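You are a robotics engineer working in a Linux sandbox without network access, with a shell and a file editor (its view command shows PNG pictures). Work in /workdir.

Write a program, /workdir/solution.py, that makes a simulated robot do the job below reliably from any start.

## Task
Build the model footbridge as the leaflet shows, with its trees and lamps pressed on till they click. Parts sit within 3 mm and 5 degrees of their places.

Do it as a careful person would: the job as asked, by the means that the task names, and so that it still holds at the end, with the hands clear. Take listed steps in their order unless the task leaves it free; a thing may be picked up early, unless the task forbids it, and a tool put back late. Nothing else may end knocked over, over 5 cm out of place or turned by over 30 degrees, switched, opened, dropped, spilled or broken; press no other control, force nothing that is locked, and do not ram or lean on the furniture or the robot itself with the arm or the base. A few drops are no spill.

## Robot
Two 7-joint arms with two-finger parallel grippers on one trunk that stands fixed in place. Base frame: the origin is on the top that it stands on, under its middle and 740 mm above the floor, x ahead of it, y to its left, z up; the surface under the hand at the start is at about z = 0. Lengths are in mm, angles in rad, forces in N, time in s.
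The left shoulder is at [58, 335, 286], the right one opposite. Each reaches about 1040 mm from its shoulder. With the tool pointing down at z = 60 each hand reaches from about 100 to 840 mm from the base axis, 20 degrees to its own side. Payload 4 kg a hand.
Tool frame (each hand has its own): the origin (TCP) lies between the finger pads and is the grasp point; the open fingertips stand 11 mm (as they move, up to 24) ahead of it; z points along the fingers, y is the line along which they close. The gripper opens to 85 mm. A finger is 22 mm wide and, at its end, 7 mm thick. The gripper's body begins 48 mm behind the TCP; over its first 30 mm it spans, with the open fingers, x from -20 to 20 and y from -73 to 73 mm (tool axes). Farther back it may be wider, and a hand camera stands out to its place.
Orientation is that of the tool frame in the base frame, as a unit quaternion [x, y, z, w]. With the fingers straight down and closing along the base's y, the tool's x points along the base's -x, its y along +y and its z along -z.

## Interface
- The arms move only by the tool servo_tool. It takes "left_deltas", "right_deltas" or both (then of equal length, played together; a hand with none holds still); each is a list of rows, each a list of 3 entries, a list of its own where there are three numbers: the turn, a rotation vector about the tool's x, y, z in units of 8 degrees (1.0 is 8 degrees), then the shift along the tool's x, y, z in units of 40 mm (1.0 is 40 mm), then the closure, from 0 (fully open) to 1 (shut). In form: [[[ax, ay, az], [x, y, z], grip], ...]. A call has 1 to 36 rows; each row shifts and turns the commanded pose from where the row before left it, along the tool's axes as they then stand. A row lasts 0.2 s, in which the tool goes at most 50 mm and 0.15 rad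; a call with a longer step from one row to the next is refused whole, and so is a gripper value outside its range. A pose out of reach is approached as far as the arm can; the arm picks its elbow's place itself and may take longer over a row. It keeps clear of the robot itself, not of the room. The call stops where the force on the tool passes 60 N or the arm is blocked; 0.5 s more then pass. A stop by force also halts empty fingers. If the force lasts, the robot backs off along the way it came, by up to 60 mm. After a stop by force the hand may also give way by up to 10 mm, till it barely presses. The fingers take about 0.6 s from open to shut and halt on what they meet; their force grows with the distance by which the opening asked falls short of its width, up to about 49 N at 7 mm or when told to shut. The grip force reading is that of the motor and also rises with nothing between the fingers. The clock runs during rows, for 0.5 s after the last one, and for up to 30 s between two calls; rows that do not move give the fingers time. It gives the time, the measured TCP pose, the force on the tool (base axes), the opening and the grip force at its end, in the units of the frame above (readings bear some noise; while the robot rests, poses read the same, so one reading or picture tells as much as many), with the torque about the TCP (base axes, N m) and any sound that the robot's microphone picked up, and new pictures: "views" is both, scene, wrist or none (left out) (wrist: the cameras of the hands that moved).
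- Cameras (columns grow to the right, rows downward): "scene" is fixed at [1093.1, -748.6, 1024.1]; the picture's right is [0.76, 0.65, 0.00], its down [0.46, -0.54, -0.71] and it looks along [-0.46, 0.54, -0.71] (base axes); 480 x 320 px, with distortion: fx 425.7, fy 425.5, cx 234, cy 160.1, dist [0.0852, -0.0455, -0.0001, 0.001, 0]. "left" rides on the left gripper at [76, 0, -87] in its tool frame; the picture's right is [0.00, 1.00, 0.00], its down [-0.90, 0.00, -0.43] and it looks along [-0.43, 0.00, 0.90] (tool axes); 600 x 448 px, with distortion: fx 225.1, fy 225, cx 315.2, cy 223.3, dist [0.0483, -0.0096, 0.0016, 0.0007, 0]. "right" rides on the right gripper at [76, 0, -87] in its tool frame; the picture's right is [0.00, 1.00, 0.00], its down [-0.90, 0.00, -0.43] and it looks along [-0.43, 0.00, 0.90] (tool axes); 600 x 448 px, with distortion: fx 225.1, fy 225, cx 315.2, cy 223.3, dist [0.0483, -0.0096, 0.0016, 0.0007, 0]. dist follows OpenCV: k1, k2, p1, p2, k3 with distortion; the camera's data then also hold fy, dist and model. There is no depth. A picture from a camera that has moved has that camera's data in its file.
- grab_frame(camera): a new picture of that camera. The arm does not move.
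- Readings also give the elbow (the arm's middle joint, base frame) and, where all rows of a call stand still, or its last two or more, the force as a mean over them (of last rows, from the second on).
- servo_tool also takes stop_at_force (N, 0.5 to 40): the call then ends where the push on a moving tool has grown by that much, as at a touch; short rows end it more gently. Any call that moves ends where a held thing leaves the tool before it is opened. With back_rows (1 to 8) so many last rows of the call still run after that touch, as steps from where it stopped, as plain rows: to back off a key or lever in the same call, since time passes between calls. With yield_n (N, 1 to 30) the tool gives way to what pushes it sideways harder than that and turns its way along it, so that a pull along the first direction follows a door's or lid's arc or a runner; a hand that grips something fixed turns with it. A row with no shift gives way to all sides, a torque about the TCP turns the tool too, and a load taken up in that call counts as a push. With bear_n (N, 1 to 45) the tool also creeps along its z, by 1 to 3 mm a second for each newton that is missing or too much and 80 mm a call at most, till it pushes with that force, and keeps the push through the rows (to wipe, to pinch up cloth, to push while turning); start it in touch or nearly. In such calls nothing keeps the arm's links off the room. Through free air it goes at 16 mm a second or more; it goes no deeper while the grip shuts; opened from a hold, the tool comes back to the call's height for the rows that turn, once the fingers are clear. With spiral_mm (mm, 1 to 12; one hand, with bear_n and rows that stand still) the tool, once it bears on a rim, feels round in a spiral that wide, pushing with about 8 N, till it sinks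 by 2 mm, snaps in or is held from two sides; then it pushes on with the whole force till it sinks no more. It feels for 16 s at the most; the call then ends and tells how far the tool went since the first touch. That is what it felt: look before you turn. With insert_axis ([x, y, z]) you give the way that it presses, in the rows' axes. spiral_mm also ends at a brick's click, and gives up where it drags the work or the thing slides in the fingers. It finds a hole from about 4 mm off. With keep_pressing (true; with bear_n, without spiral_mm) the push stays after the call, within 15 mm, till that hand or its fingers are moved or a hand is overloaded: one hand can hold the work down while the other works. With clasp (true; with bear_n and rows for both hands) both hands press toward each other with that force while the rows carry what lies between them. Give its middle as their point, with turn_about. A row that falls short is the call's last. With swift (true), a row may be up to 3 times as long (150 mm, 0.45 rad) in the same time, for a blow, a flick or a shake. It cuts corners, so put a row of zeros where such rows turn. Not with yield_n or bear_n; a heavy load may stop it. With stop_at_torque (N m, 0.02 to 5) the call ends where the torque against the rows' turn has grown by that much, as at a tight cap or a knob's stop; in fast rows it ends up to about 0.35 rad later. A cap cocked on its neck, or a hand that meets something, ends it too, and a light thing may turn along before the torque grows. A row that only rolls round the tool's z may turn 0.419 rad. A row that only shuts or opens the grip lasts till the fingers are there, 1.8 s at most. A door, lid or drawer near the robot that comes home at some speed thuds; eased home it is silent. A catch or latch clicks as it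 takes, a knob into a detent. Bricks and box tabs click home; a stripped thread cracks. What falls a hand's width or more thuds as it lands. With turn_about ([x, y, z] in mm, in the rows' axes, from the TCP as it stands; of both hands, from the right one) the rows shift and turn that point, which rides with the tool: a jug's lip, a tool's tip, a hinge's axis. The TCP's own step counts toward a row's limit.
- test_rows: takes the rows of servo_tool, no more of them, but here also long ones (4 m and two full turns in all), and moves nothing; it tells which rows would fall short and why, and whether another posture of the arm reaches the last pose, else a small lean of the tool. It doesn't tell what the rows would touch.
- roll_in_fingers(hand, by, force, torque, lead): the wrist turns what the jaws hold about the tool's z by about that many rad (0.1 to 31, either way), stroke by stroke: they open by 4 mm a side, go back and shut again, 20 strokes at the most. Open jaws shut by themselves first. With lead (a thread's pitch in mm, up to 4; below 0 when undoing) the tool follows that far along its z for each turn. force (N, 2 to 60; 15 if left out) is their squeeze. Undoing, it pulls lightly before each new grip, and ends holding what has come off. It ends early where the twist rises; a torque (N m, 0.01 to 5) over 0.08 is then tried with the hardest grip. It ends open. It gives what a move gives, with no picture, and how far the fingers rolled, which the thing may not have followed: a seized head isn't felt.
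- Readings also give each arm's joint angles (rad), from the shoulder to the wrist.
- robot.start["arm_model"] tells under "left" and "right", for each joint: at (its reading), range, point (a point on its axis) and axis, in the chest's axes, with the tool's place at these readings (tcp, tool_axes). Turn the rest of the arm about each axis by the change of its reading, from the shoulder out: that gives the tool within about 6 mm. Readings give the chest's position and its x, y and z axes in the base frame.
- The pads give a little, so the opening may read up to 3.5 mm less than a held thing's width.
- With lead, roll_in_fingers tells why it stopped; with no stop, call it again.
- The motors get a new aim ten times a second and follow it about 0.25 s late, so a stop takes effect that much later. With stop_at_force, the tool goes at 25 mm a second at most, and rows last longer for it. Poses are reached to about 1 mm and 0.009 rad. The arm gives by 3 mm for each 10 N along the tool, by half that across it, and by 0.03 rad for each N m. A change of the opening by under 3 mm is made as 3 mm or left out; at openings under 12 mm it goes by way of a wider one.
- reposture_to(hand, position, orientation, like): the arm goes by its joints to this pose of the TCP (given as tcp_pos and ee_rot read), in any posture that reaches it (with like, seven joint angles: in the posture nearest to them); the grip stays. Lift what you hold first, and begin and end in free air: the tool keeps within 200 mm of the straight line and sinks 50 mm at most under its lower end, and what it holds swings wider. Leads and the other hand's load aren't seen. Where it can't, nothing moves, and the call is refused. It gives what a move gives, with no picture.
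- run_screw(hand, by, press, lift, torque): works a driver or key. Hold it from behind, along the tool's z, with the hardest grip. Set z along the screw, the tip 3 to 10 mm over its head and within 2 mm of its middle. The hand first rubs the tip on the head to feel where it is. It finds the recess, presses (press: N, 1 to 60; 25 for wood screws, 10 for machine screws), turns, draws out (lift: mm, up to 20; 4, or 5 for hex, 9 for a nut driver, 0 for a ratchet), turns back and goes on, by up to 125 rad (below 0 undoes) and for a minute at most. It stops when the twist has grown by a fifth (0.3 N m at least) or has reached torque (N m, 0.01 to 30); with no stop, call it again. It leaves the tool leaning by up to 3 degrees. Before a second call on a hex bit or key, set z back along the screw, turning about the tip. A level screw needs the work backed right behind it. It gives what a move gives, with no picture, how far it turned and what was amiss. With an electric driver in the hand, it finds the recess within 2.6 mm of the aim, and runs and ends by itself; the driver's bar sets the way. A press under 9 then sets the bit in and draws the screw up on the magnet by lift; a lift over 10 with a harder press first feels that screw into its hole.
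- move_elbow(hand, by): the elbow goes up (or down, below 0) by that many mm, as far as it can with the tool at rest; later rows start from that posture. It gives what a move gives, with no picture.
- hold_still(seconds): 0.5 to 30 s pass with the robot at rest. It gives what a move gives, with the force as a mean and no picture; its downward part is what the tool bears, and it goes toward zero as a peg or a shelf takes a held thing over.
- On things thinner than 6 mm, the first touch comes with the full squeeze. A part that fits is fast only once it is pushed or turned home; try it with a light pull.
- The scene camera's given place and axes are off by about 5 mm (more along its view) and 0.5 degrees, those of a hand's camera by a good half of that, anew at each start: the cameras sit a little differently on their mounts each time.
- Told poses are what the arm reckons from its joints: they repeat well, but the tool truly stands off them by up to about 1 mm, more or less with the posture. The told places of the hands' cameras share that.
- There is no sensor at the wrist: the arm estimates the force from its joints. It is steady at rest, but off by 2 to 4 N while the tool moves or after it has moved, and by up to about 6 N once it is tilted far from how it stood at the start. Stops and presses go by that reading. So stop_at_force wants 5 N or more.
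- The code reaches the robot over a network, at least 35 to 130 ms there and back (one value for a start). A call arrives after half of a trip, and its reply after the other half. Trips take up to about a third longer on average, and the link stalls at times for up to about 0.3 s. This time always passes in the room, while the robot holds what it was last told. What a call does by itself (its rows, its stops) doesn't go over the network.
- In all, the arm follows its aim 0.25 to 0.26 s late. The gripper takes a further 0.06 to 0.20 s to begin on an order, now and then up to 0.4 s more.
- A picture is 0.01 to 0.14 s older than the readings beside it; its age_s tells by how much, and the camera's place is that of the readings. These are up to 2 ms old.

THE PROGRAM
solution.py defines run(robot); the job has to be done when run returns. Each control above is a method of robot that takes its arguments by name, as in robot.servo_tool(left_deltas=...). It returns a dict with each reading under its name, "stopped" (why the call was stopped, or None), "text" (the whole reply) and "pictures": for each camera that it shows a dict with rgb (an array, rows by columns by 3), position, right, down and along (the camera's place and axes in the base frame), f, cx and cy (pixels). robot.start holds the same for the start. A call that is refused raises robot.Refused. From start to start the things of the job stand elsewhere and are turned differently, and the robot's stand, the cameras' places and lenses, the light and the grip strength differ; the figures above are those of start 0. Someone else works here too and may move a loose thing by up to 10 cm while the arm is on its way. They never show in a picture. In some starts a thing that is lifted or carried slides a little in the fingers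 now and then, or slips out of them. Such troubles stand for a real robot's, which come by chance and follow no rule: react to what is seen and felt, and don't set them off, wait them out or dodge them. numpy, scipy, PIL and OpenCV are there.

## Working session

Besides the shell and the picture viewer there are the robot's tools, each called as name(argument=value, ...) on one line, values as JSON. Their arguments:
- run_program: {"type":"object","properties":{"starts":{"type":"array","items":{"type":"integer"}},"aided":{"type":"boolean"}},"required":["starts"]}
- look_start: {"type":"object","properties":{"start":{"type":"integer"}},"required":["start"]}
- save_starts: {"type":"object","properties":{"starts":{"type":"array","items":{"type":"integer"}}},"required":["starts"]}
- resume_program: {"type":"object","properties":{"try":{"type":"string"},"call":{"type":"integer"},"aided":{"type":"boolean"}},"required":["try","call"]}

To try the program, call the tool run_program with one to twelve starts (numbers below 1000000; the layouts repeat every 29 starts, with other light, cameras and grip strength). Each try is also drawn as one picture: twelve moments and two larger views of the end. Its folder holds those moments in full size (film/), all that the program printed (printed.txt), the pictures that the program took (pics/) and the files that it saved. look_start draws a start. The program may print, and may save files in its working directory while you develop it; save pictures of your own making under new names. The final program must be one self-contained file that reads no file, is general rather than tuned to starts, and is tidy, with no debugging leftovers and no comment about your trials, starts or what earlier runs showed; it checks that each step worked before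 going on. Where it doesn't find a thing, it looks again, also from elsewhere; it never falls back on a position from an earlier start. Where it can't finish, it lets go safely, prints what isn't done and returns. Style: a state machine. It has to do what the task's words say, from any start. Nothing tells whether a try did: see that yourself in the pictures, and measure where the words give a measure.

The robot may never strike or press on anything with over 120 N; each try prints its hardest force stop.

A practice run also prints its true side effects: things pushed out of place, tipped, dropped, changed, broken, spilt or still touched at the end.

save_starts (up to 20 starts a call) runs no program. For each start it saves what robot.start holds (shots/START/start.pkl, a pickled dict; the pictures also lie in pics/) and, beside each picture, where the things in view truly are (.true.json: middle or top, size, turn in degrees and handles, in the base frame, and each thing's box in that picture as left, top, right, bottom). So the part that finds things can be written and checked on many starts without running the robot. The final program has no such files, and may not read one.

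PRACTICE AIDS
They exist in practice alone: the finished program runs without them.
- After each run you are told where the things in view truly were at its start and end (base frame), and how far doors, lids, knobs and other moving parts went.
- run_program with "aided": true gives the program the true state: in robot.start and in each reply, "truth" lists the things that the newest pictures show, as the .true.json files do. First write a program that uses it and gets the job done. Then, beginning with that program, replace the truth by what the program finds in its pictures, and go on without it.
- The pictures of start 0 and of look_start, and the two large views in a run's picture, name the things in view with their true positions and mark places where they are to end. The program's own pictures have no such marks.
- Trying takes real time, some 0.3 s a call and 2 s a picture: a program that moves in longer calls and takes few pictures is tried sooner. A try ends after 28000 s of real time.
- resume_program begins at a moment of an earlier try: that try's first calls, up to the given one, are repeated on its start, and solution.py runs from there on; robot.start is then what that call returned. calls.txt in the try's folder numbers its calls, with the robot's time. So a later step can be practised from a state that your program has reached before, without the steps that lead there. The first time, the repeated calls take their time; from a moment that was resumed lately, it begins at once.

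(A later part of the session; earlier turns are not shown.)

```bash
cd /workdir && cat src/c_view.py
```

```text
# ---------------------------------------------------------------- pictures

# Each paint, lit and shaded, as logarithms of red/green, blue/green and brightness against the lit project board,
# and the spread of its hue.
PAINTS = {
    "board": ((0.0, 0.0, 0.08), (0.01, -0.03, -0.8), 0.032),
    "table": ((-0.21, 0.22, 0.02), (-0.18, 0.18, -0.8), 0.03),
    "water": ((-0.5, 0.46, -0.1), (-0.5, 0.44, -0.8), 0.06),
    "grass": ((-0.31, -0.24, -0.15), (-0.33, -0.26, -0.8), 0.055),
    "path": ((-0.07, 0.1, 0.1), (-0.05, 0.07, -0.3), 0.025),
    "leaf": ((-0.5, -0.39, -0.6), (-0.44, -0.36, -1.5), 0.075),
    "wood": ((0.13, -0.18, 0.0), (0.18, -0.25, -1.5), 0.055),
    "red": ((0.5, 0.12, -0.45), (0.63, 0.0, -1.4), 0.11),
    "clay": ((0.07, 0.09, -0.55), (0.11, 0.03, -1.5), 0.04),
    "grey": ((-0.12, 0.25, 0.35), (-0.03, 0.1, -1.05), 0.035),
    "white": ((-0.12, 0.25, 0.35), (-0.08, 0.14, -0.15), 0.04),
    "black": ((-0.08, 0.21, -1.15), (-0.05, 0.17, -2.4), 0.06),
}


def told_pose(picture):
    left, _, right = np.linalg.svd(np.stack([picture["right"], picture["down"], picture["along"]], 1))
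    return frame(left @ right, picture["position"])


class Mount:
    """How a camera is told to sit on its carrier, how far it is off that, and the project board's hue in it."""

    def __init__(self, picture, tool=np.eye(4)):
        self.told = inverse(tool) @ told_pose(picture)
        self.error = np.eye(4)
        self.board_hue = np.array([0.12, -0.3])


class View:
    """One picture with its camera; tool and width tell where the camera's own gripper is."""

    def __init__(self, picture, mount, tool=None, width=None):
        self.rgb = np.asarray(picture["rgb"])[:, :, :3]
        self.mount = mount
        self.told = mount.told if tool is None else tool @ mount.told
        self.focal = np.array([picture["f"], picture.get("fy", picture["f"])], float)
        self.centre = np.array([picture["cx"], picture["cy"]], float)
        self.dist = np.array(picture.get("dist", np.zeros(5)), float)
        self.size = np.array(self.rgb.shape[1::-1])
        self.tool, self.width = tool, width
        smooth = cv2.GaussianBlur(self.rgb.astype(np.float32), (0, 0), 0.6)
        self.tone = smooth @ np.array([[0.35, 1.2, -0.5], [0.45, -1.2, -0.5], [0.2, 0, 1.0]], np.float32)
        self.matrix = np.array([[self.focal[0], 0, self.centre[0]], [0, self.focal[1], self.centre[1]], [0, 0, 1]])

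    @property
    def camera(self):
        return self.told @ self.mount.error

    @property
    def eye(self):
        return self.camera[:3, 3]

    def project(self, points):
        """Pixels of points in the base frame, and whether each lies in the picture."""
        camera = self.camera
        local = (points - camera[:3, 3]) @ camera[:3, :3]
        flat = local[:, :2] / np.maximum(local[:, 2:], 1.0)
        far = np.sum(flat ** 2, 1)
        flat = flat / np.sqrt(np.maximum(far / 3.6, 1))[:, None]
        x, y = flat.T
        r2 = x * x + y * y
        k1, k2, p1, p2, k3 = self.dist
        radial = 1 + r2 * (k1 + r2 * (k2 + r2 * k3))
        pixels = np.stack([x * radial + 2 * p1 * x * y + p2 * (r2 + 2 * x * x),
                           y * radial + p1 * (r2 + 2 * y * y) + 2 * p2 * x * y], 1) * self.focal + self.centre
        inside = (local[:, 2] > 10) & (far < 3.6) & np.all((pixels > 2) & (pixels < self.size - 3), 1)
        return pixels, inside

    def rays(self, pixels):
        return unit(np.hstack([(pixels - self.centre) / self.focal, np.ones((len(pixels), 1))]) @ self.camera[:3, :3].T)

    def on_level(self, pixels, height):
        """Where pixels of the undistorted picture meet a height."""
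        rays = self.rays(pixels)
        return self.eye + rays * ((height - self.eye[2]) / np.minimum(rays[:, 2], -0.02))[:, None]

    def gradient(self, points):
        """Change of the pixel with the point, as an array of 2 x 3 matrices."""
        pixels = self.project(points)[0]
        return np.stack([(self.project(points + 0.05 * axis)[0] - pixels) / 0.05 for axis in (X, Y, Z)], 2)

    def sees(self, points, others=()):
        """Whether points show in the picture, hidden neither by the own gripper nor by other things."""
        seen = self.project(points)[1]
        screens = [(shape, pose, 0.5) for shape, pose in others]
        if self.tool is not None:
            screens.append((gripper_shape(round(self.width)), self.tool, 1.0))
        for shape, pose, grown in screens:
            if seen.any():
                back = inverse(pose)
                seen[seen] = ~shape.hides(carry(back, points[seen]), carry(back, self.eye), grown)
        return seen

    def covered(self, placed, margin=1):
        """The pixels of the undistorted picture that placed shapes cover."""
        mask = np.zeros(self.size[::-1], np.uint8)
        for shape, pose in placed:
            to_pixels = np.eye(4)
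            to_pixels[:3] = self.matrix @ (inverse(self.camera) @ pose)[:3]
            for piece in shape.pieces:
                local = carry(to_pixels, piece.corners)
                if local[:, 2].max() > 5:
                    pixels = local[:, :2] / np.maximum(local[:, 2:], 3)
                    cv2.fillConvexPoly(mask, cv2.convexHull(np.int32(np.round(4 * pixels))), 1, cv2.LINE_8, 2)
        return cv2.dilate(mask, np.ones((2 * margin + 1,) * 2, np.uint8)) > 0

    def outside(self, pose, x0, x1, y0, y1):
        """The pixels of the undistorted picture that miss a rectangle in the x-y plane of a pose."""
        to_plane = np.linalg.inv(self.matrix @ (inverse(self.camera) @ pose)[:3, [0, 1, 3]])
        columns, rows = np.arange(self.size[0]), np.arange(self.size[1])[:, None]
        x, y, w = (a * columns + (b * rows + c) for a, b, c in to_plane)
        return (x < x0 * w) | (x > x1 * w) | (y < y0 * w) | (y > y1 * w)

    @cached_property
    def colours(self):
        """The undistorted picture as hue and brightness against the project board."""
        flat = cv2.undistort(cv2.GaussianBlur(self.rgb.astype(np.float32), (0, 0), 0.6), self.matrix, self.dist)
        logs = np.log(flat + 8)
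        colours = np.stack([logs[..., 0] - logs[..., 1], logs[..., 2] - logs[..., 1], logs.mean(2)], 2)
        bright = colours[::3, ::3][colours[::3, ::3, 2] > 4.5]
        level = 5.27
        for reach in (0.1, 0.07, 0.05, 0.04):
            near = bright[np.linalg.norm(bright[:, :2] - self.mount.board_hue, axis=1) < reach]
            if len(near) > 500:
                self.mount.board_hue, level = near[:, :2].mean(0), np.percentile(near[:, 2], 70)
        return colours - np.float32([*self.mount.board_hue, level])

    @cached_property
    def evidence(self):
        """For each paint, how far each undistorted pixel speaks for it (up to 1) or against it (down to -1)."""
        shares = {}
        for paint, (lit, shaded, spread) in PAINTS.items():
            scale = np.float32([1 / spread, 1 / spread, 1 / 0.15])
            offset, way = (self.colours - np.float32(lit)) * scale, np.float32(np.subtract(shaded, lit)) * scale
            offset -= np.clip(offset @ way / (way @ way), 0, 1)[..., None] * way
            shares[paint] = (1 + np.einsum("ijk,ijk->ij", offset, offset) / 8) ** -5
        total = sum(shares.values()) - np.minimum(shares["grey"], shares["white"]) + 0.003
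        blind = cv2.undistort(np.ones(total.shape, np.float32), self.matrix, self.dist) < 0.99
        blind[[0, -1]] = blind[:, [0, -1]] = True
        if self.tool is not None:
            blind |= self.covered([(gripper_shape(round(self.width)), self.tool)], 5)
        evidence = {}
        for paint, share in shares.items():
            bare = sum(shares[ground] for ground in ("board", "table", "water", "grass", "path") if ground != paint)
            evidence[paint] = np.where(blind, 0, (1.3 * share - 0.7 * bare) / total - 0.3).astype(np.float16)
        return evidence


def sample(image, pixels):
    """Bilinear lookup of an array of pixels whose last axis is column and row."""
    grid = np.asarray(pixels, np.float32).reshape(-1, 2)
    count = len(grid)
    grid = np.vstack([grid, np.zeros((-count % 256 if count else 256, 2), np.float32)]).reshape(-1, 256, 2)
    values = cv2.remap(image, grid, None, cv2.INTER_LINEAR, borderMode=cv2.BORDER_REPLICATE)
    return values.reshape(-1, *image.shape[2:])[:count].reshape(np.shape(pixels)[:-1] + image.shape[2:])


def visible_edges(view, shape, pose, others=()):
    """The shape's edge samples that show in a view: points in its own frame, pixels and pixel normals."""
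    points, along = shape.outline(carry(inverse(pose), view.eye))
    world = carry(pose, points)
    seen = view.sees(world, others)
    points, world, along = points[seen], world[seen], along[seen] @ pose[:3, :3].T
    pixels = view.project(world)[0]
    tangents = view.project(world + 0.1 * along)[0] - pixels
    lengthy = np.abs(np.sum(along * unit(world - view.eye), 1)) < 0.96
    normals = unit(tangents) @ np.array([[0.0, 1.0], [-1.0, 0.0]])
    return points[lengthy], pixels[lengthy], normals[lengthy]


def scan(image, pixels, normals, reach):
    """The picture along each normal, in half pixels, smoothed along the edge."""
    steps = np.arange(-2 * reach - 2, 2 * reach + 3) / 2
    line = pixels[:, None] + steps[None, :, None] * normals[:, None]
    side = (normals @ np.array([[0.0, 1.0], [-1.0, 0.0]]))[:, None]
    return (sample(image, line - side) + sample(image, line) + sample(image, line + side)) / 3, steps


def best_peaks(strength, steps, reach):
    """Offset and height of the peak in each row that is both strong and near."""
    middle = strength[:, 1:-1]
    peak = (middle >= strength[:, :-2]) & (middle > strength[:, 2:])
    merit = np.sqrt(np.maximum(middle, 0)) * peak * np.exp(-0.5 * (steps[1:-1] / (0.8 * reach)) ** 2)
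    row, best = np.arange(len(middle)), merit.argmax(1)
    before, at, after = strength[row, best], strength[row, best + 1], strength[row, best + 2]
    fine = 0.25 * (before - after) / np.minimum(before - 2 * at + after, -1e-9)
    return steps[best + 1] + np.clip(fine, -0.5, 0.5), at * (merit[row, best] > 0)


def sharpness(step, brightness):
    """How surely a step in tone is an edge, from 0 to 1."""
    contrast = step / (brightness + 40)
    return contrast ** 2 / (contrast ** 2 + 0.05 ** 2)


def match_edges(view, pixels, normals, reach):
    """Offsets along the normals to the picture's edges, and a weight for each."""
    tones, steps = scan(view.tone, pixels, normals, reach)
    strength = np.linalg.norm(tones[:, 2:] - tones[:, :-2], axis=2)
    offsets, height = best_peaks(strength, steps[1:-1], reach)
    return offsets, sharpness(height, tones[:, :, 0].mean(1))


class Prior:
    """What is known of a pose beforehand: spreads of turn (degrees) and shift (mm) in the given axes."""

    def __init__(self, pose, degrees, mm, axes=np.eye(3), about=(0, 0, 0)):
        self.pose, self.about = pose, np.array(about, float)
        self.scale = np.zeros((6, 6))
        self.scale[:3, :3] = axes[:3, :3].T / (np.radians(degrees) * np.ones(3))[:, None]
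        self.scale[3:, 3:] = axes[:3, :3].T / (mm * np.ones(3))[:, None]

    def residual(self, pose):
        moved = carry(pose, self.about) - carry(self.pose, self.about)
        return self.scale @ np.concatenate([rotvec(pose[:3, :3] @ self.pose[:3, :3].T), moved])


def fit(views, shape, pose, prior, reaches=(4, 3, 2, 2), others=(), calibrate=False):
    """Moves a pose till the shape's edges lie on the pictures' edges; with calibrate, the mount moves too."""
    mount_scale = np.diag([1 / 0.01] * 3 + [1 / 4.0] * 3)
    for reach in reaches:
        matches = []
        for view in views:
            points, pixels, normals = visible_edges(view, shape, pose, others)
            if len(points) > 3:
                offsets, weights = match_edges(view, pixels, normals, reach)
                pull = np.einsum("ni,nij->nj", normals, view.gradient(carry(pose, points)))
                matches.append((view, points, pixels + offsets[:, None] * normals, normals, weights, pull))
        if not matches:
            return pose
        for spread in (0.8 * reach, 0.5 * reach, 0.3 * reach, 0.25 * reach):
            pivot = carry(pose, prior.about)
            system, wanted = np.zeros((12, 12)), np.zeros(12)
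            for view, points, targets, normals, weights, pull in matches:
                world = carry(pose, points)
                misses = np.sum((targets - view.project(world)[0]) * normals, 1)
                rows = np.hstack([np.cross(world - pivot, pull), pull, np.zeros((len(pull), 6))])
                if calibrate:
                    axes = view.camera[:3, :3]
                    rows[:, 6:] = -np.hstack([np.cross(world - view.eye, pull) @ axes, pull @ axes])
                weighted = rows * (weights / (1 + (misses / spread) ** 2) ** 2)[:, None]
                system += weighted.T @ rows
                wanted += weighted.T @ misses
            system[:6, :6] += prior.scale.T @ prior.scale
            wanted[:6] -= prior.scale.T @ prior.residual(pose)
            system[6:, 6:] += mount_scale ** 2
            if calibrate:
                mount = views[0].mount
                wanted[6:] -= mount_scale ** 2 @ np.concatenate([rotvec(mount.error), mount.error[:3, 3]])
            step = np.linalg.solve(system, wanted)
            pose = shift(pivot) @ twist(step[:6]) @ shift(-pivot) @ pose
            if calibrate:
                mount.error = mount.error @ twist(step[6:])
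    return pose


def borne_out(view, pixels, normals):
    """How well the picture bears out an edge at each pixel, from 0 to 1."""
    offsets, weights = match_edges(view, pixels, normals, 2)
    return weights * np.exp(-0.5 * (offsets / 0.7) ** 2)


def edge_support(views, shape, pose, others=()):
    """The share of the shape's visible edges that the pictures bear out, and how many millimetres of edge showed."""
    shares = np.concatenate([[]] + [borne_out(view, *visible_edges(view, shape, pose, others)[1:]) for view in views])
    return shares.sum() / max(len(shares), 1), len(shares) * shape.step


class Palette:
    """Scores poses of a shape by the colours that they cover, in pictures where other things are blanked out."""

    def __init__(self, views, shape, blanks=None):
        points, normals, paints = shape.skin
        self.paints = list(dict.fromkeys(paints[np.isin(paints, list(PAINTS))]))
        kept = np.isin(paints, self.paints)
        self.points = np.float32(np.vstack([points[kept].T, np.ones(kept.sum())]))
        self.faces = np.float32(np.vstack([normals[kept].T, -np.sum(points * normals, 1)[kept]]))
        self.layers = np.array([self.paints.index(paint) for paint in paints[kept]])
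        self.views, self.middle, self.by_rim = views, shape.middle, "table" in self.paints
        self.maps = [np.float32([view.evidence[paint] for paint in self.paints]) for view in views]
        for maps, blank in zip(self.maps, blanks or ()):
            maps[:, blank] = 0

    def lookup(self, index, local, layers):
        """The evidence at points in a camera's axes; their coordinates lie along the second last axis."""
        view, maps = self.views[index], self.maps[index]
        depth = np.maximum(local[..., 2, :], np.float32(1))
        columns, rows = (np.clip(local[..., i, :] / depth * np.float32(view.focal[i]) + np.float32(view.centre[i] + 0.5),
                                 0, view.size[i] - 1).astype(np.int32) for i in (0, 1))
        return maps.ravel().take((layers * view.size[1] + rows) * view.size[0] + columns)

    def scores(self, poses):
        """The summed evidence of each pose; for a thing that is known by its rim, the mean."""
        total, shown = self.sums(poses)
        return total / (shown + 0.05 * len(self.views)) if self.by_rim else total

    def sums(self, poses):
        """For each pose, the evidence summed over the area that it shows, and that area where it isn't blank."""
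        total, shown = np.zeros(len(poses)), np.zeros(len(poses))
        for index, view in enumerate(self.views):
            in_camera = np.float32(inverse(view.camera)[:3] @ poses)
            eyes = np.einsum("nji,nj->ni", poses[:, :3, :3], view.eye - poses[:, :3, 3])
            sight = np.hstack([eyes, np.ones((len(eyes), 1))]) / np.linalg.norm(eyes - self.middle, axis=1)[:, None]
            areas = np.maximum(np.float32(sight) @ self.faces, 0)
            values = self.lookup(index, (in_camera.reshape(-1, 4) @ self.points).reshape(len(poses), 3, -1), self.layers)
            if self.paints == ["white"]:
                areas *= poses[:, 2, :3] @ unit(self.faces[:3].T).T > 0.6
            total += np.sum(values * areas, 1)
            shown += np.sum((values != 0) * areas, 1)
        return total, shown

    def seeds(self, height, random):
        """Points up to a height that have the shape's main paint in most pictures."""
        layer = np.bincount(self.layers).argmax()
        found = []
        for view, maps in zip(self.views, self.maps):
            pixels = np.argwhere(maps[layer] > 0.4)[:, ::-1]
            if len(pixels):
                found.append(view.on_level(random.choice(pixels, 4000), random.uniform(0, height, 4000)))
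        points = np.vstack(found + [np.zeros((0, 3))])
        votes = sum(self.lookup(index, carry(inverse(view.camera), points).T, layer)
                    for index, view in enumerate(self.views))
        return points[votes > 0.4], votes[votes > 0.4]
```

```bash
cd /workdir && cat src/d_find.py
```

```text
# ---------------------------------------------------------------- finding things

def spins(angles, axis=Z):
    """Turns about an axis, as an array of poses."""
    poses = np.tile(np.eye(4), (len(angles), 1, 1))
    poses[:, :3, :3] = Rotation.from_rotvec(np.outer(angles, axis)).as_matrix()
    return poses


def first_guesses(kind, rests, seeds, votes, levels, random, count=4000):
    """Poses at rest on one of the levels, each with a point of its surface over a seed."""
    shape = kind.shape
    _, cells, crowd = np.unique(np.round(seeds / (0.3 * shape.radius)), axis=0, return_inverse=True, return_counts=True)
    chance = votes ** 2 / crowd[cells.ravel()]
    seeds = random.choice(seeds, count, p=chance / chance.sum())
    rests = np.array([shift(-kind.lowest(rest) * Z) @ rest for rest in rests])
    poses = spins(random.uniform(0, 2 * np.pi, count)) @ random.choice(rests, count)
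    anchors = np.einsum("nij,nj->ni", poses[:, :3, :3], random.choice(kind.look.skin[0], count))
    poses[:, :2, 3] = (seeds - anchors)[:, :2]
    poses[:, 2, 3] += random.choice(levels, count)
    return poses


def jiggled(kind, poses, step, random, tumbling):
    """Poses shifted and turned at random by about a step; tumbling, some also tilt, rise or sink."""
    count, shape = len(poses), kind.shape
    moves = random.normal(size=(count, 6)) * step * random.lognormal(-0.3, 0.6, (count, 1))
    moves[:, [0, 1, 5]] *= tumbling * (random.random((count, 1)) < 0.5)
    moved = poses.copy()
    moved[:, :3, :3] = Rotation.from_rotvec(moves[:, :3] * 1.6 / shape.radius).as_matrix() @ poses[:, :3, :3]
    moved[:, :3, 3] += (poses - moved)[:, :3, :3] @ shape.middle + moves[:, 3:]
    moved[:, 2, 3] -= np.minimum((moved[:, 2, :3] @ shape.corners.T).min(1) + moved[:, 2, 3], 0)
    return moved


def climb(kind, palette, poses, random, step, wanted, tumbling=False):
    """Lets the better poses climb to the colours that suit them, and gives the best distinct ones."""
    scores = palette.scores(poses)
    for kept, tries, share in ((200, 12, 1), (120, 16, 0.7), (70, 24, 0.5), (40, 30, 0.35), (30, 40, 0.25),
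                               (24, 40, 0.17), (24, 40, 0.1)):
        best = np.argsort(-scores)[:kept]
        poses, scores = poses[best], scores[best]
        tried = jiggled(kind, np.repeat(poses, tries, 0), step * share, random, tumbling)
        results = palette.scores(tried).reshape(-1, tries)
        better = np.flatnonzero(results.max(1) > scores)
        poses[better] = tried[better * tries + results.argmax(1)[better]]
        scores[better] = results.max(1)[better]
    distinct = []
    for pose in poses[np.argsort(-scores)]:
        if all(distance > 0.8 * step or angle > 20 for distance, angle in (kind.mismatch(pose, d) for d in distinct)):
            distinct.append(pose)
    return distinct[:wanted]


def level_prior(kind, pose, mm=4.0):
    """A thing that lies flat may shift and turn, but not tilt or rise."""
    degrees = np.degrees(1.5 * mm / kind.shape.radius)
    return Prior(pose, np.array([0.01, 0.01, degrees]), np.array([mm, mm, 0.02]), about=kind.shape.middle)


def find_flat(kind, views, random, level, expected=None):
    """Finds one of the big things, which lie flat on a known level: anywhere, or around an expected pose."""
    palette = Palette(views, kind.look)
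    if expected is None:
        seeds, votes = palette.seeds(level + 25, random)
        if len(seeds) == 0:
            return None
        poses = first_guesses(kind, kind.rests, seeds, votes, [level], random, 12000)
    else:
        poses = shift(expected[:3, 3]) @ spins(random.uniform(-0.35, 0.35, 12000)) @ frame(expected[:3, :3])
        poses[:, :2, 3] += random.uniform(-150, 150, (len(poses), 2))
        poses[:, 2, 3] = level - kind.lowest(np.eye(4))
    pose = climb(kind, palette, poses, random, 25, 1)[0]
    total, shown = palette.sums(pose[None])
    return pose if total[0] > 0.25 * shown[0] > 0 else None


def settle(kind, views, pose, levels, screens):
    """Fits a pose to the edges; where the thing proves to rest flat on a level, it is fitted as resting there."""
    middle, spreads = kind.shape.middle, np.array([3, 3, 3 if len(views) > 1 else 0.25])
    pose = fit(views, kind.shape, pose, Prior(pose, 4, spreads, about=middle), (4, 3, 2), screens)
    for rest in kind.rests:
        up = pose[:3, :3] @ rest[2, :3]
        if kind.is_round and abs(rest[2, 2]) < 0.5:
            up = rest[2, 2] * pose[:3, 2] + np.sqrt(1 - rest[2, 2] ** 2) * unit(Z - pose[2, 2] * pose[:3, 2])
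        flat = shift(carry(pose, middle)) @ aligning(up, Z) @ frame(pose[:3, :3]) @ shift(-middle)
        rise = min((level - kind.lowest(flat) for level in levels), key=abs)
        if apart(flat, pose)[1] < 1.5 + 130 / kind.shape.radius and abs(rise) < 2.5:
            flat = shift(rise * Z) @ flat
            return fit(views, kind.shape, flat, level_prior(kind, flat, 2), (2, 2), screens)
    return fit(views, kind.shape, pose, Prior(pose, 3, 0.7 * spreads, about=middle), (2, 2), screens)


def nearest_views(views, point, screens, count=6):
    seeing = [view for view in views if view.sees(point[None])[0]]
    return sorted(seeing, key=lambda view: np.linalg.norm(view.eye - point) + 200 * (not view.sees(point[None], screens)[0]))[:count]


class Sighting:
    """A fitted pose of a part, and how well its colours and its edges bear it out."""

    def __init__(self, kind, palette, pose, levels, screens, obstacles):
        views = nearest_views(palette.views, carry(pose, kind.shape.middle), screens)
        self.pose = settle(kind, views, pose, levels, screens)
        self.support, length = edge_support(views, kind.shape, self.pose, screens)
        (total,), (shown,) = palette.sums(self.pose[None])
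        self.colour = total / max(shown, 1e-6)
        self.merit = np.sqrt(max(total, 0)) * max(self.support - 0.2, 0) * np.sqrt(length)
        self.is_sound = (self.support > 0.33 and self.colour > 0.03 and length > 4 * kind.shape.radius
                         and overlap(kind.shape, self.pose, obstacles) < 4.8)


def find_part(kind, views, random, levels, screens, obstacles, blanks):
    """The best sighting of a part of this kind, or None; screens may hide it, and obstacles leave it no room."""
    palette = Palette(views, kind.shape, blanks)
    seeds, votes = palette.seeds(max(levels) + np.ptp(kind.shape.corners[:, 2]), random)
    if len(seeds) == 0:
        return None
    step = 4 + 0.1 * kind.shape.radius
    guesses = []
    for rests, wanted, tumbling in ((kind.rests[:1], 4, False), (kind.rests[1:], 2, False), (kind.rests, 3, True)):
        poses = first_guesses(kind, rests, seeds, votes, levels, random)
        guesses += climb(kind, palette, poses, random, step, wanted, tumbling)
    scores = palette.scores(np.array(guesses))
    sightings = [Sighting(kind, palette, pose, levels, screens, obstacles)
                 for pose, score in zip(guesses, scores) if score > max(0.3 * scores.max(), 0)]
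    for _ in range(2):
        best = max(sightings, key=lambda seen: seen.merit * (0.3 + seen.is_sound), default=None)
        if best and best.support < 0.55:
            sightings += [Sighting(kind, palette, pose, levels, screens, obstacles)
                          for pose in jiggled(kind, np.tile(best.pose, (4, 1, 1)), 3, random, True)]
    return max((seen for seen in sightings if seen.is_sound), key=lambda seen: seen.merit, default=None)


def table_extent(views, board):
    """The rectangle, in the project board's axes, in which the pictures show the table."""
    masks = [cv2.erode(np.uint8(view.evidence["table"] > 0.6), np.ones((9, 9)))[::4, ::4] for view in views]
    points = [view.on_level(np.argwhere(mask)[:, ::-1] * 4, TABLE_TOP) for view, mask in zip(views, masks)]
    low, high = np.percentile(carry(inverse(board), np.vstack(points + [board[:3, 3]])), [0.2, 99.8], axis=0)
    return min(low[0], -410), max(high[0], 410), min(low[1], -170), max(high[1], 170)


def facing_robot(pose):
    """Of a flat thing's two like poses, the one whose y points toward the robot."""
    return pose if pose[:2, 1] @ pose[:2, 3] < 0 else pose @ turn(Z, 180)


def fit_hold(view, kind, held, screens, freedom=1):
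    """How well a picture bears out a held part, and its pose in the tool frame; freedom scales its play in the pads."""
    pose, pads = view.tool @ held, carry(inverse(held), (0, 0, 10))
    prior = Prior(pose, np.array([0.7, 0.4 * freedom, 0.7]), np.array([0.7 * freedom, 0.8, 0.4 * freedom]), view.tool, pads)
    pose = fit([view], kind.shape, pose, prior, (4, 3, 2, 2), screens)
    support, length = edge_support([view], kind.shape, pose, screens)
    return support * min(length / kind.shape.radius, 1), inverse(view.tool) @ pose


class Marks:
    """The edges of a held part that show in its hand's camera, each weighted by how well it would tell of a slide."""

    def __init__(self, view, kind, held, screens):
        points, pixels, normals = visible_edges(view, kind.shape, view.tool @ held, screens)
        shown = borne_out(view, pixels, normals) > 0.4
        self.kind, self.points, self.normals = kind, points[shown], normals[shown]
        pull = np.einsum("ni,nij->nj", self.normals, view.gradient(carry(view.tool @ held, self.points)))
        self.weights = np.minimum(np.linalg.norm(pull @ view.tool[:3, [0, 2]], axis=1), 0.4) ** 2
        self.weights /= self.weights.sum() + 0.1

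    def pixels(self, view, holds):
        poses = view.tool @ holds
        placed = np.einsum("nij,kj->nki", poses[:, :3, :3], self.points) + poses[:, None, :3, 3]
        return view.project(placed.reshape(-1, 3))[0].reshape(len(poses), -1, 2)

    def match(self, view, held):
        return borne_out(view, self.pixels(view, held[None])[0], self.normals) @ self.weights

    def slide(self, view, held, screens, random, count=5000):
        """The pose in the tool frame to which a later picture shows the part to have slid, or None."""
        slides = spins(random.normal(0, 0.2, count) * random.random(count), Y)
        slides[:, :3, 3] = (random.normal(0, (3, 1, 5), (count, 3)) - 2 * view.tool[2, :3]) * [1, 0, 1]
        pixels = self.pixels(view, slides @ held)
        inner, outer = (sample(view.tone, pixels + side * self.normals) for side in (-1.3, 1.3))
        scores = sharpness(np.linalg.norm(outer - inner, axis=2) / 3, (inner + outer)[..., 0] / 2) @ self.weights
        best = max((fit_hold(view, self.kind, slide @ held, screens, 5)[1] for slide in slides[np.argsort(-scores)[:12]]),
                   key=lambda pose: self.match(view, pose))
        self.debug = self.match(view, best), self.match(view, held), best  #DEV
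        return best if self.match(view, best) > self.match(view, held) + 0.18 else None


class Part:
    """A part that has been seen. Once it is built in, it has a place and its pose follows the baseboard."""

    def __init__(self, kind, pose):
        self.kind, self.pose, self.place = kind, pose, None

    @property
    def middle(self):
        return carry(self.pose, self.kind.shape.middle)


class World:
    """What is known of the things on the table; traces are the points at which parts were lost from sight."""

    def __init__(self):
        self.random = np.random.default_rng(0)
        self.baseboard = self.board = self.leaflet = self.extent = None
        self.steps = leaflet_steps()
        self.places = [place for step in self.steps for place in step]
        self.parts, self.traces = [], []
        self.levels = [TABLE_TOP, BOARD_TOP, BOARD_TOP, BOARD_TOP]

    def screens(self, *without):
        """The things that stand up from the table and may hide others."""
        things = [(part.kind.shape, part.pose) for part in self.parts if part not in without]
        return things + ([] if self.leaflet is None else [(LEAFLET.shape, self.leaflet)])

    def things(self, *without):
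        return self.screens(*without) + [(ROBOT, np.eye(4))]

    def floors(self):
        flat = (BOARD.shape, self.board), (BASEBOARD.shape, self.baseboard), (TABLE, np.eye(4))
        return [(shape, pose) for shape, pose in flat if pose is not None]

    def obstacles(self, *without):
        return self.things(*without) + self.floors()

    def blanks(self, views):
        """For each view, the pixels in which no further part can be: off the table, or on known things."""
        table = self.board @ shift(0, 0, TABLE_TOP - BOARD_TOP)
        known = self.things() + [(LABEL, self.board)]
        return [view.outside(table, *self.extent) | view.covered(known, 2) for view in views]

    def loose(self, kind=None):
        return [part for part in self.parts if part.place is None and kind in (None, part.kind)]

    def built(self):
        return [place.part for place in self.places if place.part]

    def missing(self, kind):
        return sum(place.kind is kind for place in self.places) - sum(part.kind is kind for part in self.parts)

    def open_places(self):
        """The empty places of the leaflet's first step that isn't finished."""
        return next(filter(None, ([place for place in step if place.part is None] for step in self.steps)), [])

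    def foreseen(self, kind):
        """The world as it will be when the turn comes to a kind of part."""
        earlier = list(itertools.takewhile(lambda place: place.kind is not kind, self.places))
        world = copy.copy(self)
        world.parts = [Part(place.kind, self.baseboard @ place.pose) for place in earlier]
        world.parts += [part for part in self.parts if all(part.kind is not place.kind for place in earlier)]
        return world

    def borne_by(self, place):
        return [other for other in self.places if place in dict(other.holds)]

    def target(self, place):
        """The pose that a part takes in a place, given where the parts that carry it truly stand."""
        if not place.holds:
            return self.baseboard @ place.pose
        planned = np.array([point for _, point in place.holds]) * [1, 1, 0]
        actual = np.array([carry(inverse(self.baseboard) @ holder.part.pose @ inverse(holder.pose), point)
                           for holder, point in place.holds]) * [1, 1, 0]
        actual -= np.clip(actual - planned, -place.play, place.play)
        spin = turn(Z, heading(actual[1] - actual[0]) - heading(planned[1] - planned[0]))
        return self.baseboard @ shift(actual.mean(0)) @ spin @ shift(-planned.mean(0)) @ place.pose

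    def sits_in(self, part, place):
        distance, angle = part.kind.mismatch(part.pose, self.baseboard @ place.pose)
        return distance < 2.8 and angle < 4.7

    def build_in(self, part, place):
        part.pose = min((part.pose @ twin for twin in part.kind.twins),
                        key=lambda pose: apart(pose, self.baseboard @ place.pose)[1])
        part.place, place.part = place, part

    def take_out(self, part):
        if part.place:
            part.place.part = part.place = None

    def forget(self, part):
        self.take_out(part)
        self.parts.remove(part)
        self.traces.append(part.middle * [1, 1, 0] + BOARD_TOP * Z)

    def move_baseboard(self, pose):
        for part in self.built():
            part.pose = pose @ inverse(self.baseboard) @ part.pose
        self.baseboard = pose

    def fit_baseboard(self, views, reaches=(5, 3, 2, 2)):
        """The baseboard's pose as these views show it, or None if it isn't about where it was."""
        level = shift(*self.baseboard[:2, 3], GROUND) @ turn(Z, heading(self.baseboard[:3, 0]))
        prior, screens = Prior(level, np.array([0.3, 0.3, 1]), np.array([2, 2, 0.8])), self.screens()
        pose = fit(views, BASEBOARD.shape, self.baseboard, prior, reaches, screens)
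        return pose if edge_support(views, BASEBOARD.shape, pose, screens)[0] > 0.42 else None

    def track_baseboard(self, views, reaches=(5, 3, 2, 2)):
        pose = self.fit_baseboard(views, reaches)
        if pose is not None:
            self.move_baseboard(pose)
        return pose is not None

    def refind_baseboard(self, views):
        """Searches the views for a baseboard that has been moved."""
        before, pose = self.baseboard, find_flat(BASEBOARD, views, self.random, GROUND - 14)
        if pose is not None:
            self.move_baseboard(min((pose @ twin for twin in BASEBOARD.twins), key=lambda pose: apart(pose, before)[1]))
            if self.track_baseboard(views, (10, 6, 4, 3, 2, 2)):
                return True
        self.move_baseboard(before)
        return False

    def anchored(self, views):
        """Those views that show the baseboard, each put right for what its arm stood off the told pose."""
        fitted = [(view, pose) for view in views for pose in [self.fit_baseboard([view])] if pose is not None]
        for view, pose in fitted:
            view.told, view.tool = (self.baseboard @ inverse(pose) @ told for told in (view.told, view.tool))
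        return [view for view, _ in fitted]

    def refit(self, part, views, degrees, mm):
        """Fits a part anew near its known pose; gives how well the views bear it out, or None if they hardly show it."""
        shape, screens = part.kind.shape, self.screens(part)
        reaches = (3, 2, 2) if np.max(mm) < 1 else (5, 3, 2, 2)
        prior = Prior(part.pose, np.array(degrees), np.array(mm), self.baseboard, shape.middle)
        pose = fit(views, shape, part.pose, prior, reaches, screens)
        support, length = edge_support(views, shape, pose, screens)
        if length < 2.5 * shape.radius:
            return None
        if support > 0.35:
            part.pose = pose
        return support

    def review(self, views, *without):
        """Forgets the loose parts that these views show to be gone."""
        for part in self.loose():
            near = [view for view in views if np.linalg.norm(view.eye - part.middle) < 330]
            shape, screens = part.kind.shape, self.screens(part)
            if near and part not in without:
                pose = fit(near, shape, part.pose, Prior(part.pose, 1, 1.5, about=shape.middle), (3, 2), screens)
                support, length = edge_support(near, shape, pose, screens)
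                if length > 4 * shape.radius and support < 0.25:
                    self.forget(part)

    def calibrate(self, views):
        """Finds how a hand's camera sits, and which way round the baseboard lies, from its views of the baseboard."""
        mount, trials = views[0].mount, []
        for twin in BASEBOARD.twins:
            mount.error, pose = np.eye(4), self.baseboard @ twin
            pose = fit(views, BASEBOARD.shape, pose, level_prior(BASEBOARD, pose), (10, 6, 4, 3, 2, 2), calibrate=True)
            trials.append((edge_support(views, BASEBOARD.shape, pose)[0], pose, mount.error))
        support, self.baseboard, mount.error = max(trials, key=lambda trial: trial[0])
        return support > 0.5

    def find_bench(self, views):
        """Finds the project board, the leaflet and the table's rim."""
        board = find_flat(BOARD, views, self.random, TABLE_TOP, facing_robot(self.baseboard) @ shift(0, -70, 0))
        if board is None:
            return False
        self.board = fit(views, BOARD.shape, board, level_prior(BOARD, board), (8, 5, 3, 2))
        self.extent = table_extent(views, self.board)
        leaflet = find_flat(LEAFLET, views, self.random, TABLE_TOP, self.board @ shift(0, 190, 0) @ turn(Z, -90))
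        if leaflet is not None:
            self.leaflet = fit(views, LEAFLET.shape, leaflet, level_prior(LEAFLET, leaflet), (8, 5, 3, 2))
        return leaflet is not None

    def find_missing(self, views):
        """Searches the views for every part whose place isn't known, the bigger ones first."""
        for kind in (DECK, TRUSS, PIER, STAIR, TREE, BEAM, LAMP):
            while views and self.missing(kind):
                seen = find_part(kind, views, self.random, self.levels, self.screens(), self.obstacles(), self.blanks(views))
                if seen is None:
                    break
                self.parts.append(Part(kind, seen.pose))
                self.parts[-1].seen = seen  #DEV
```

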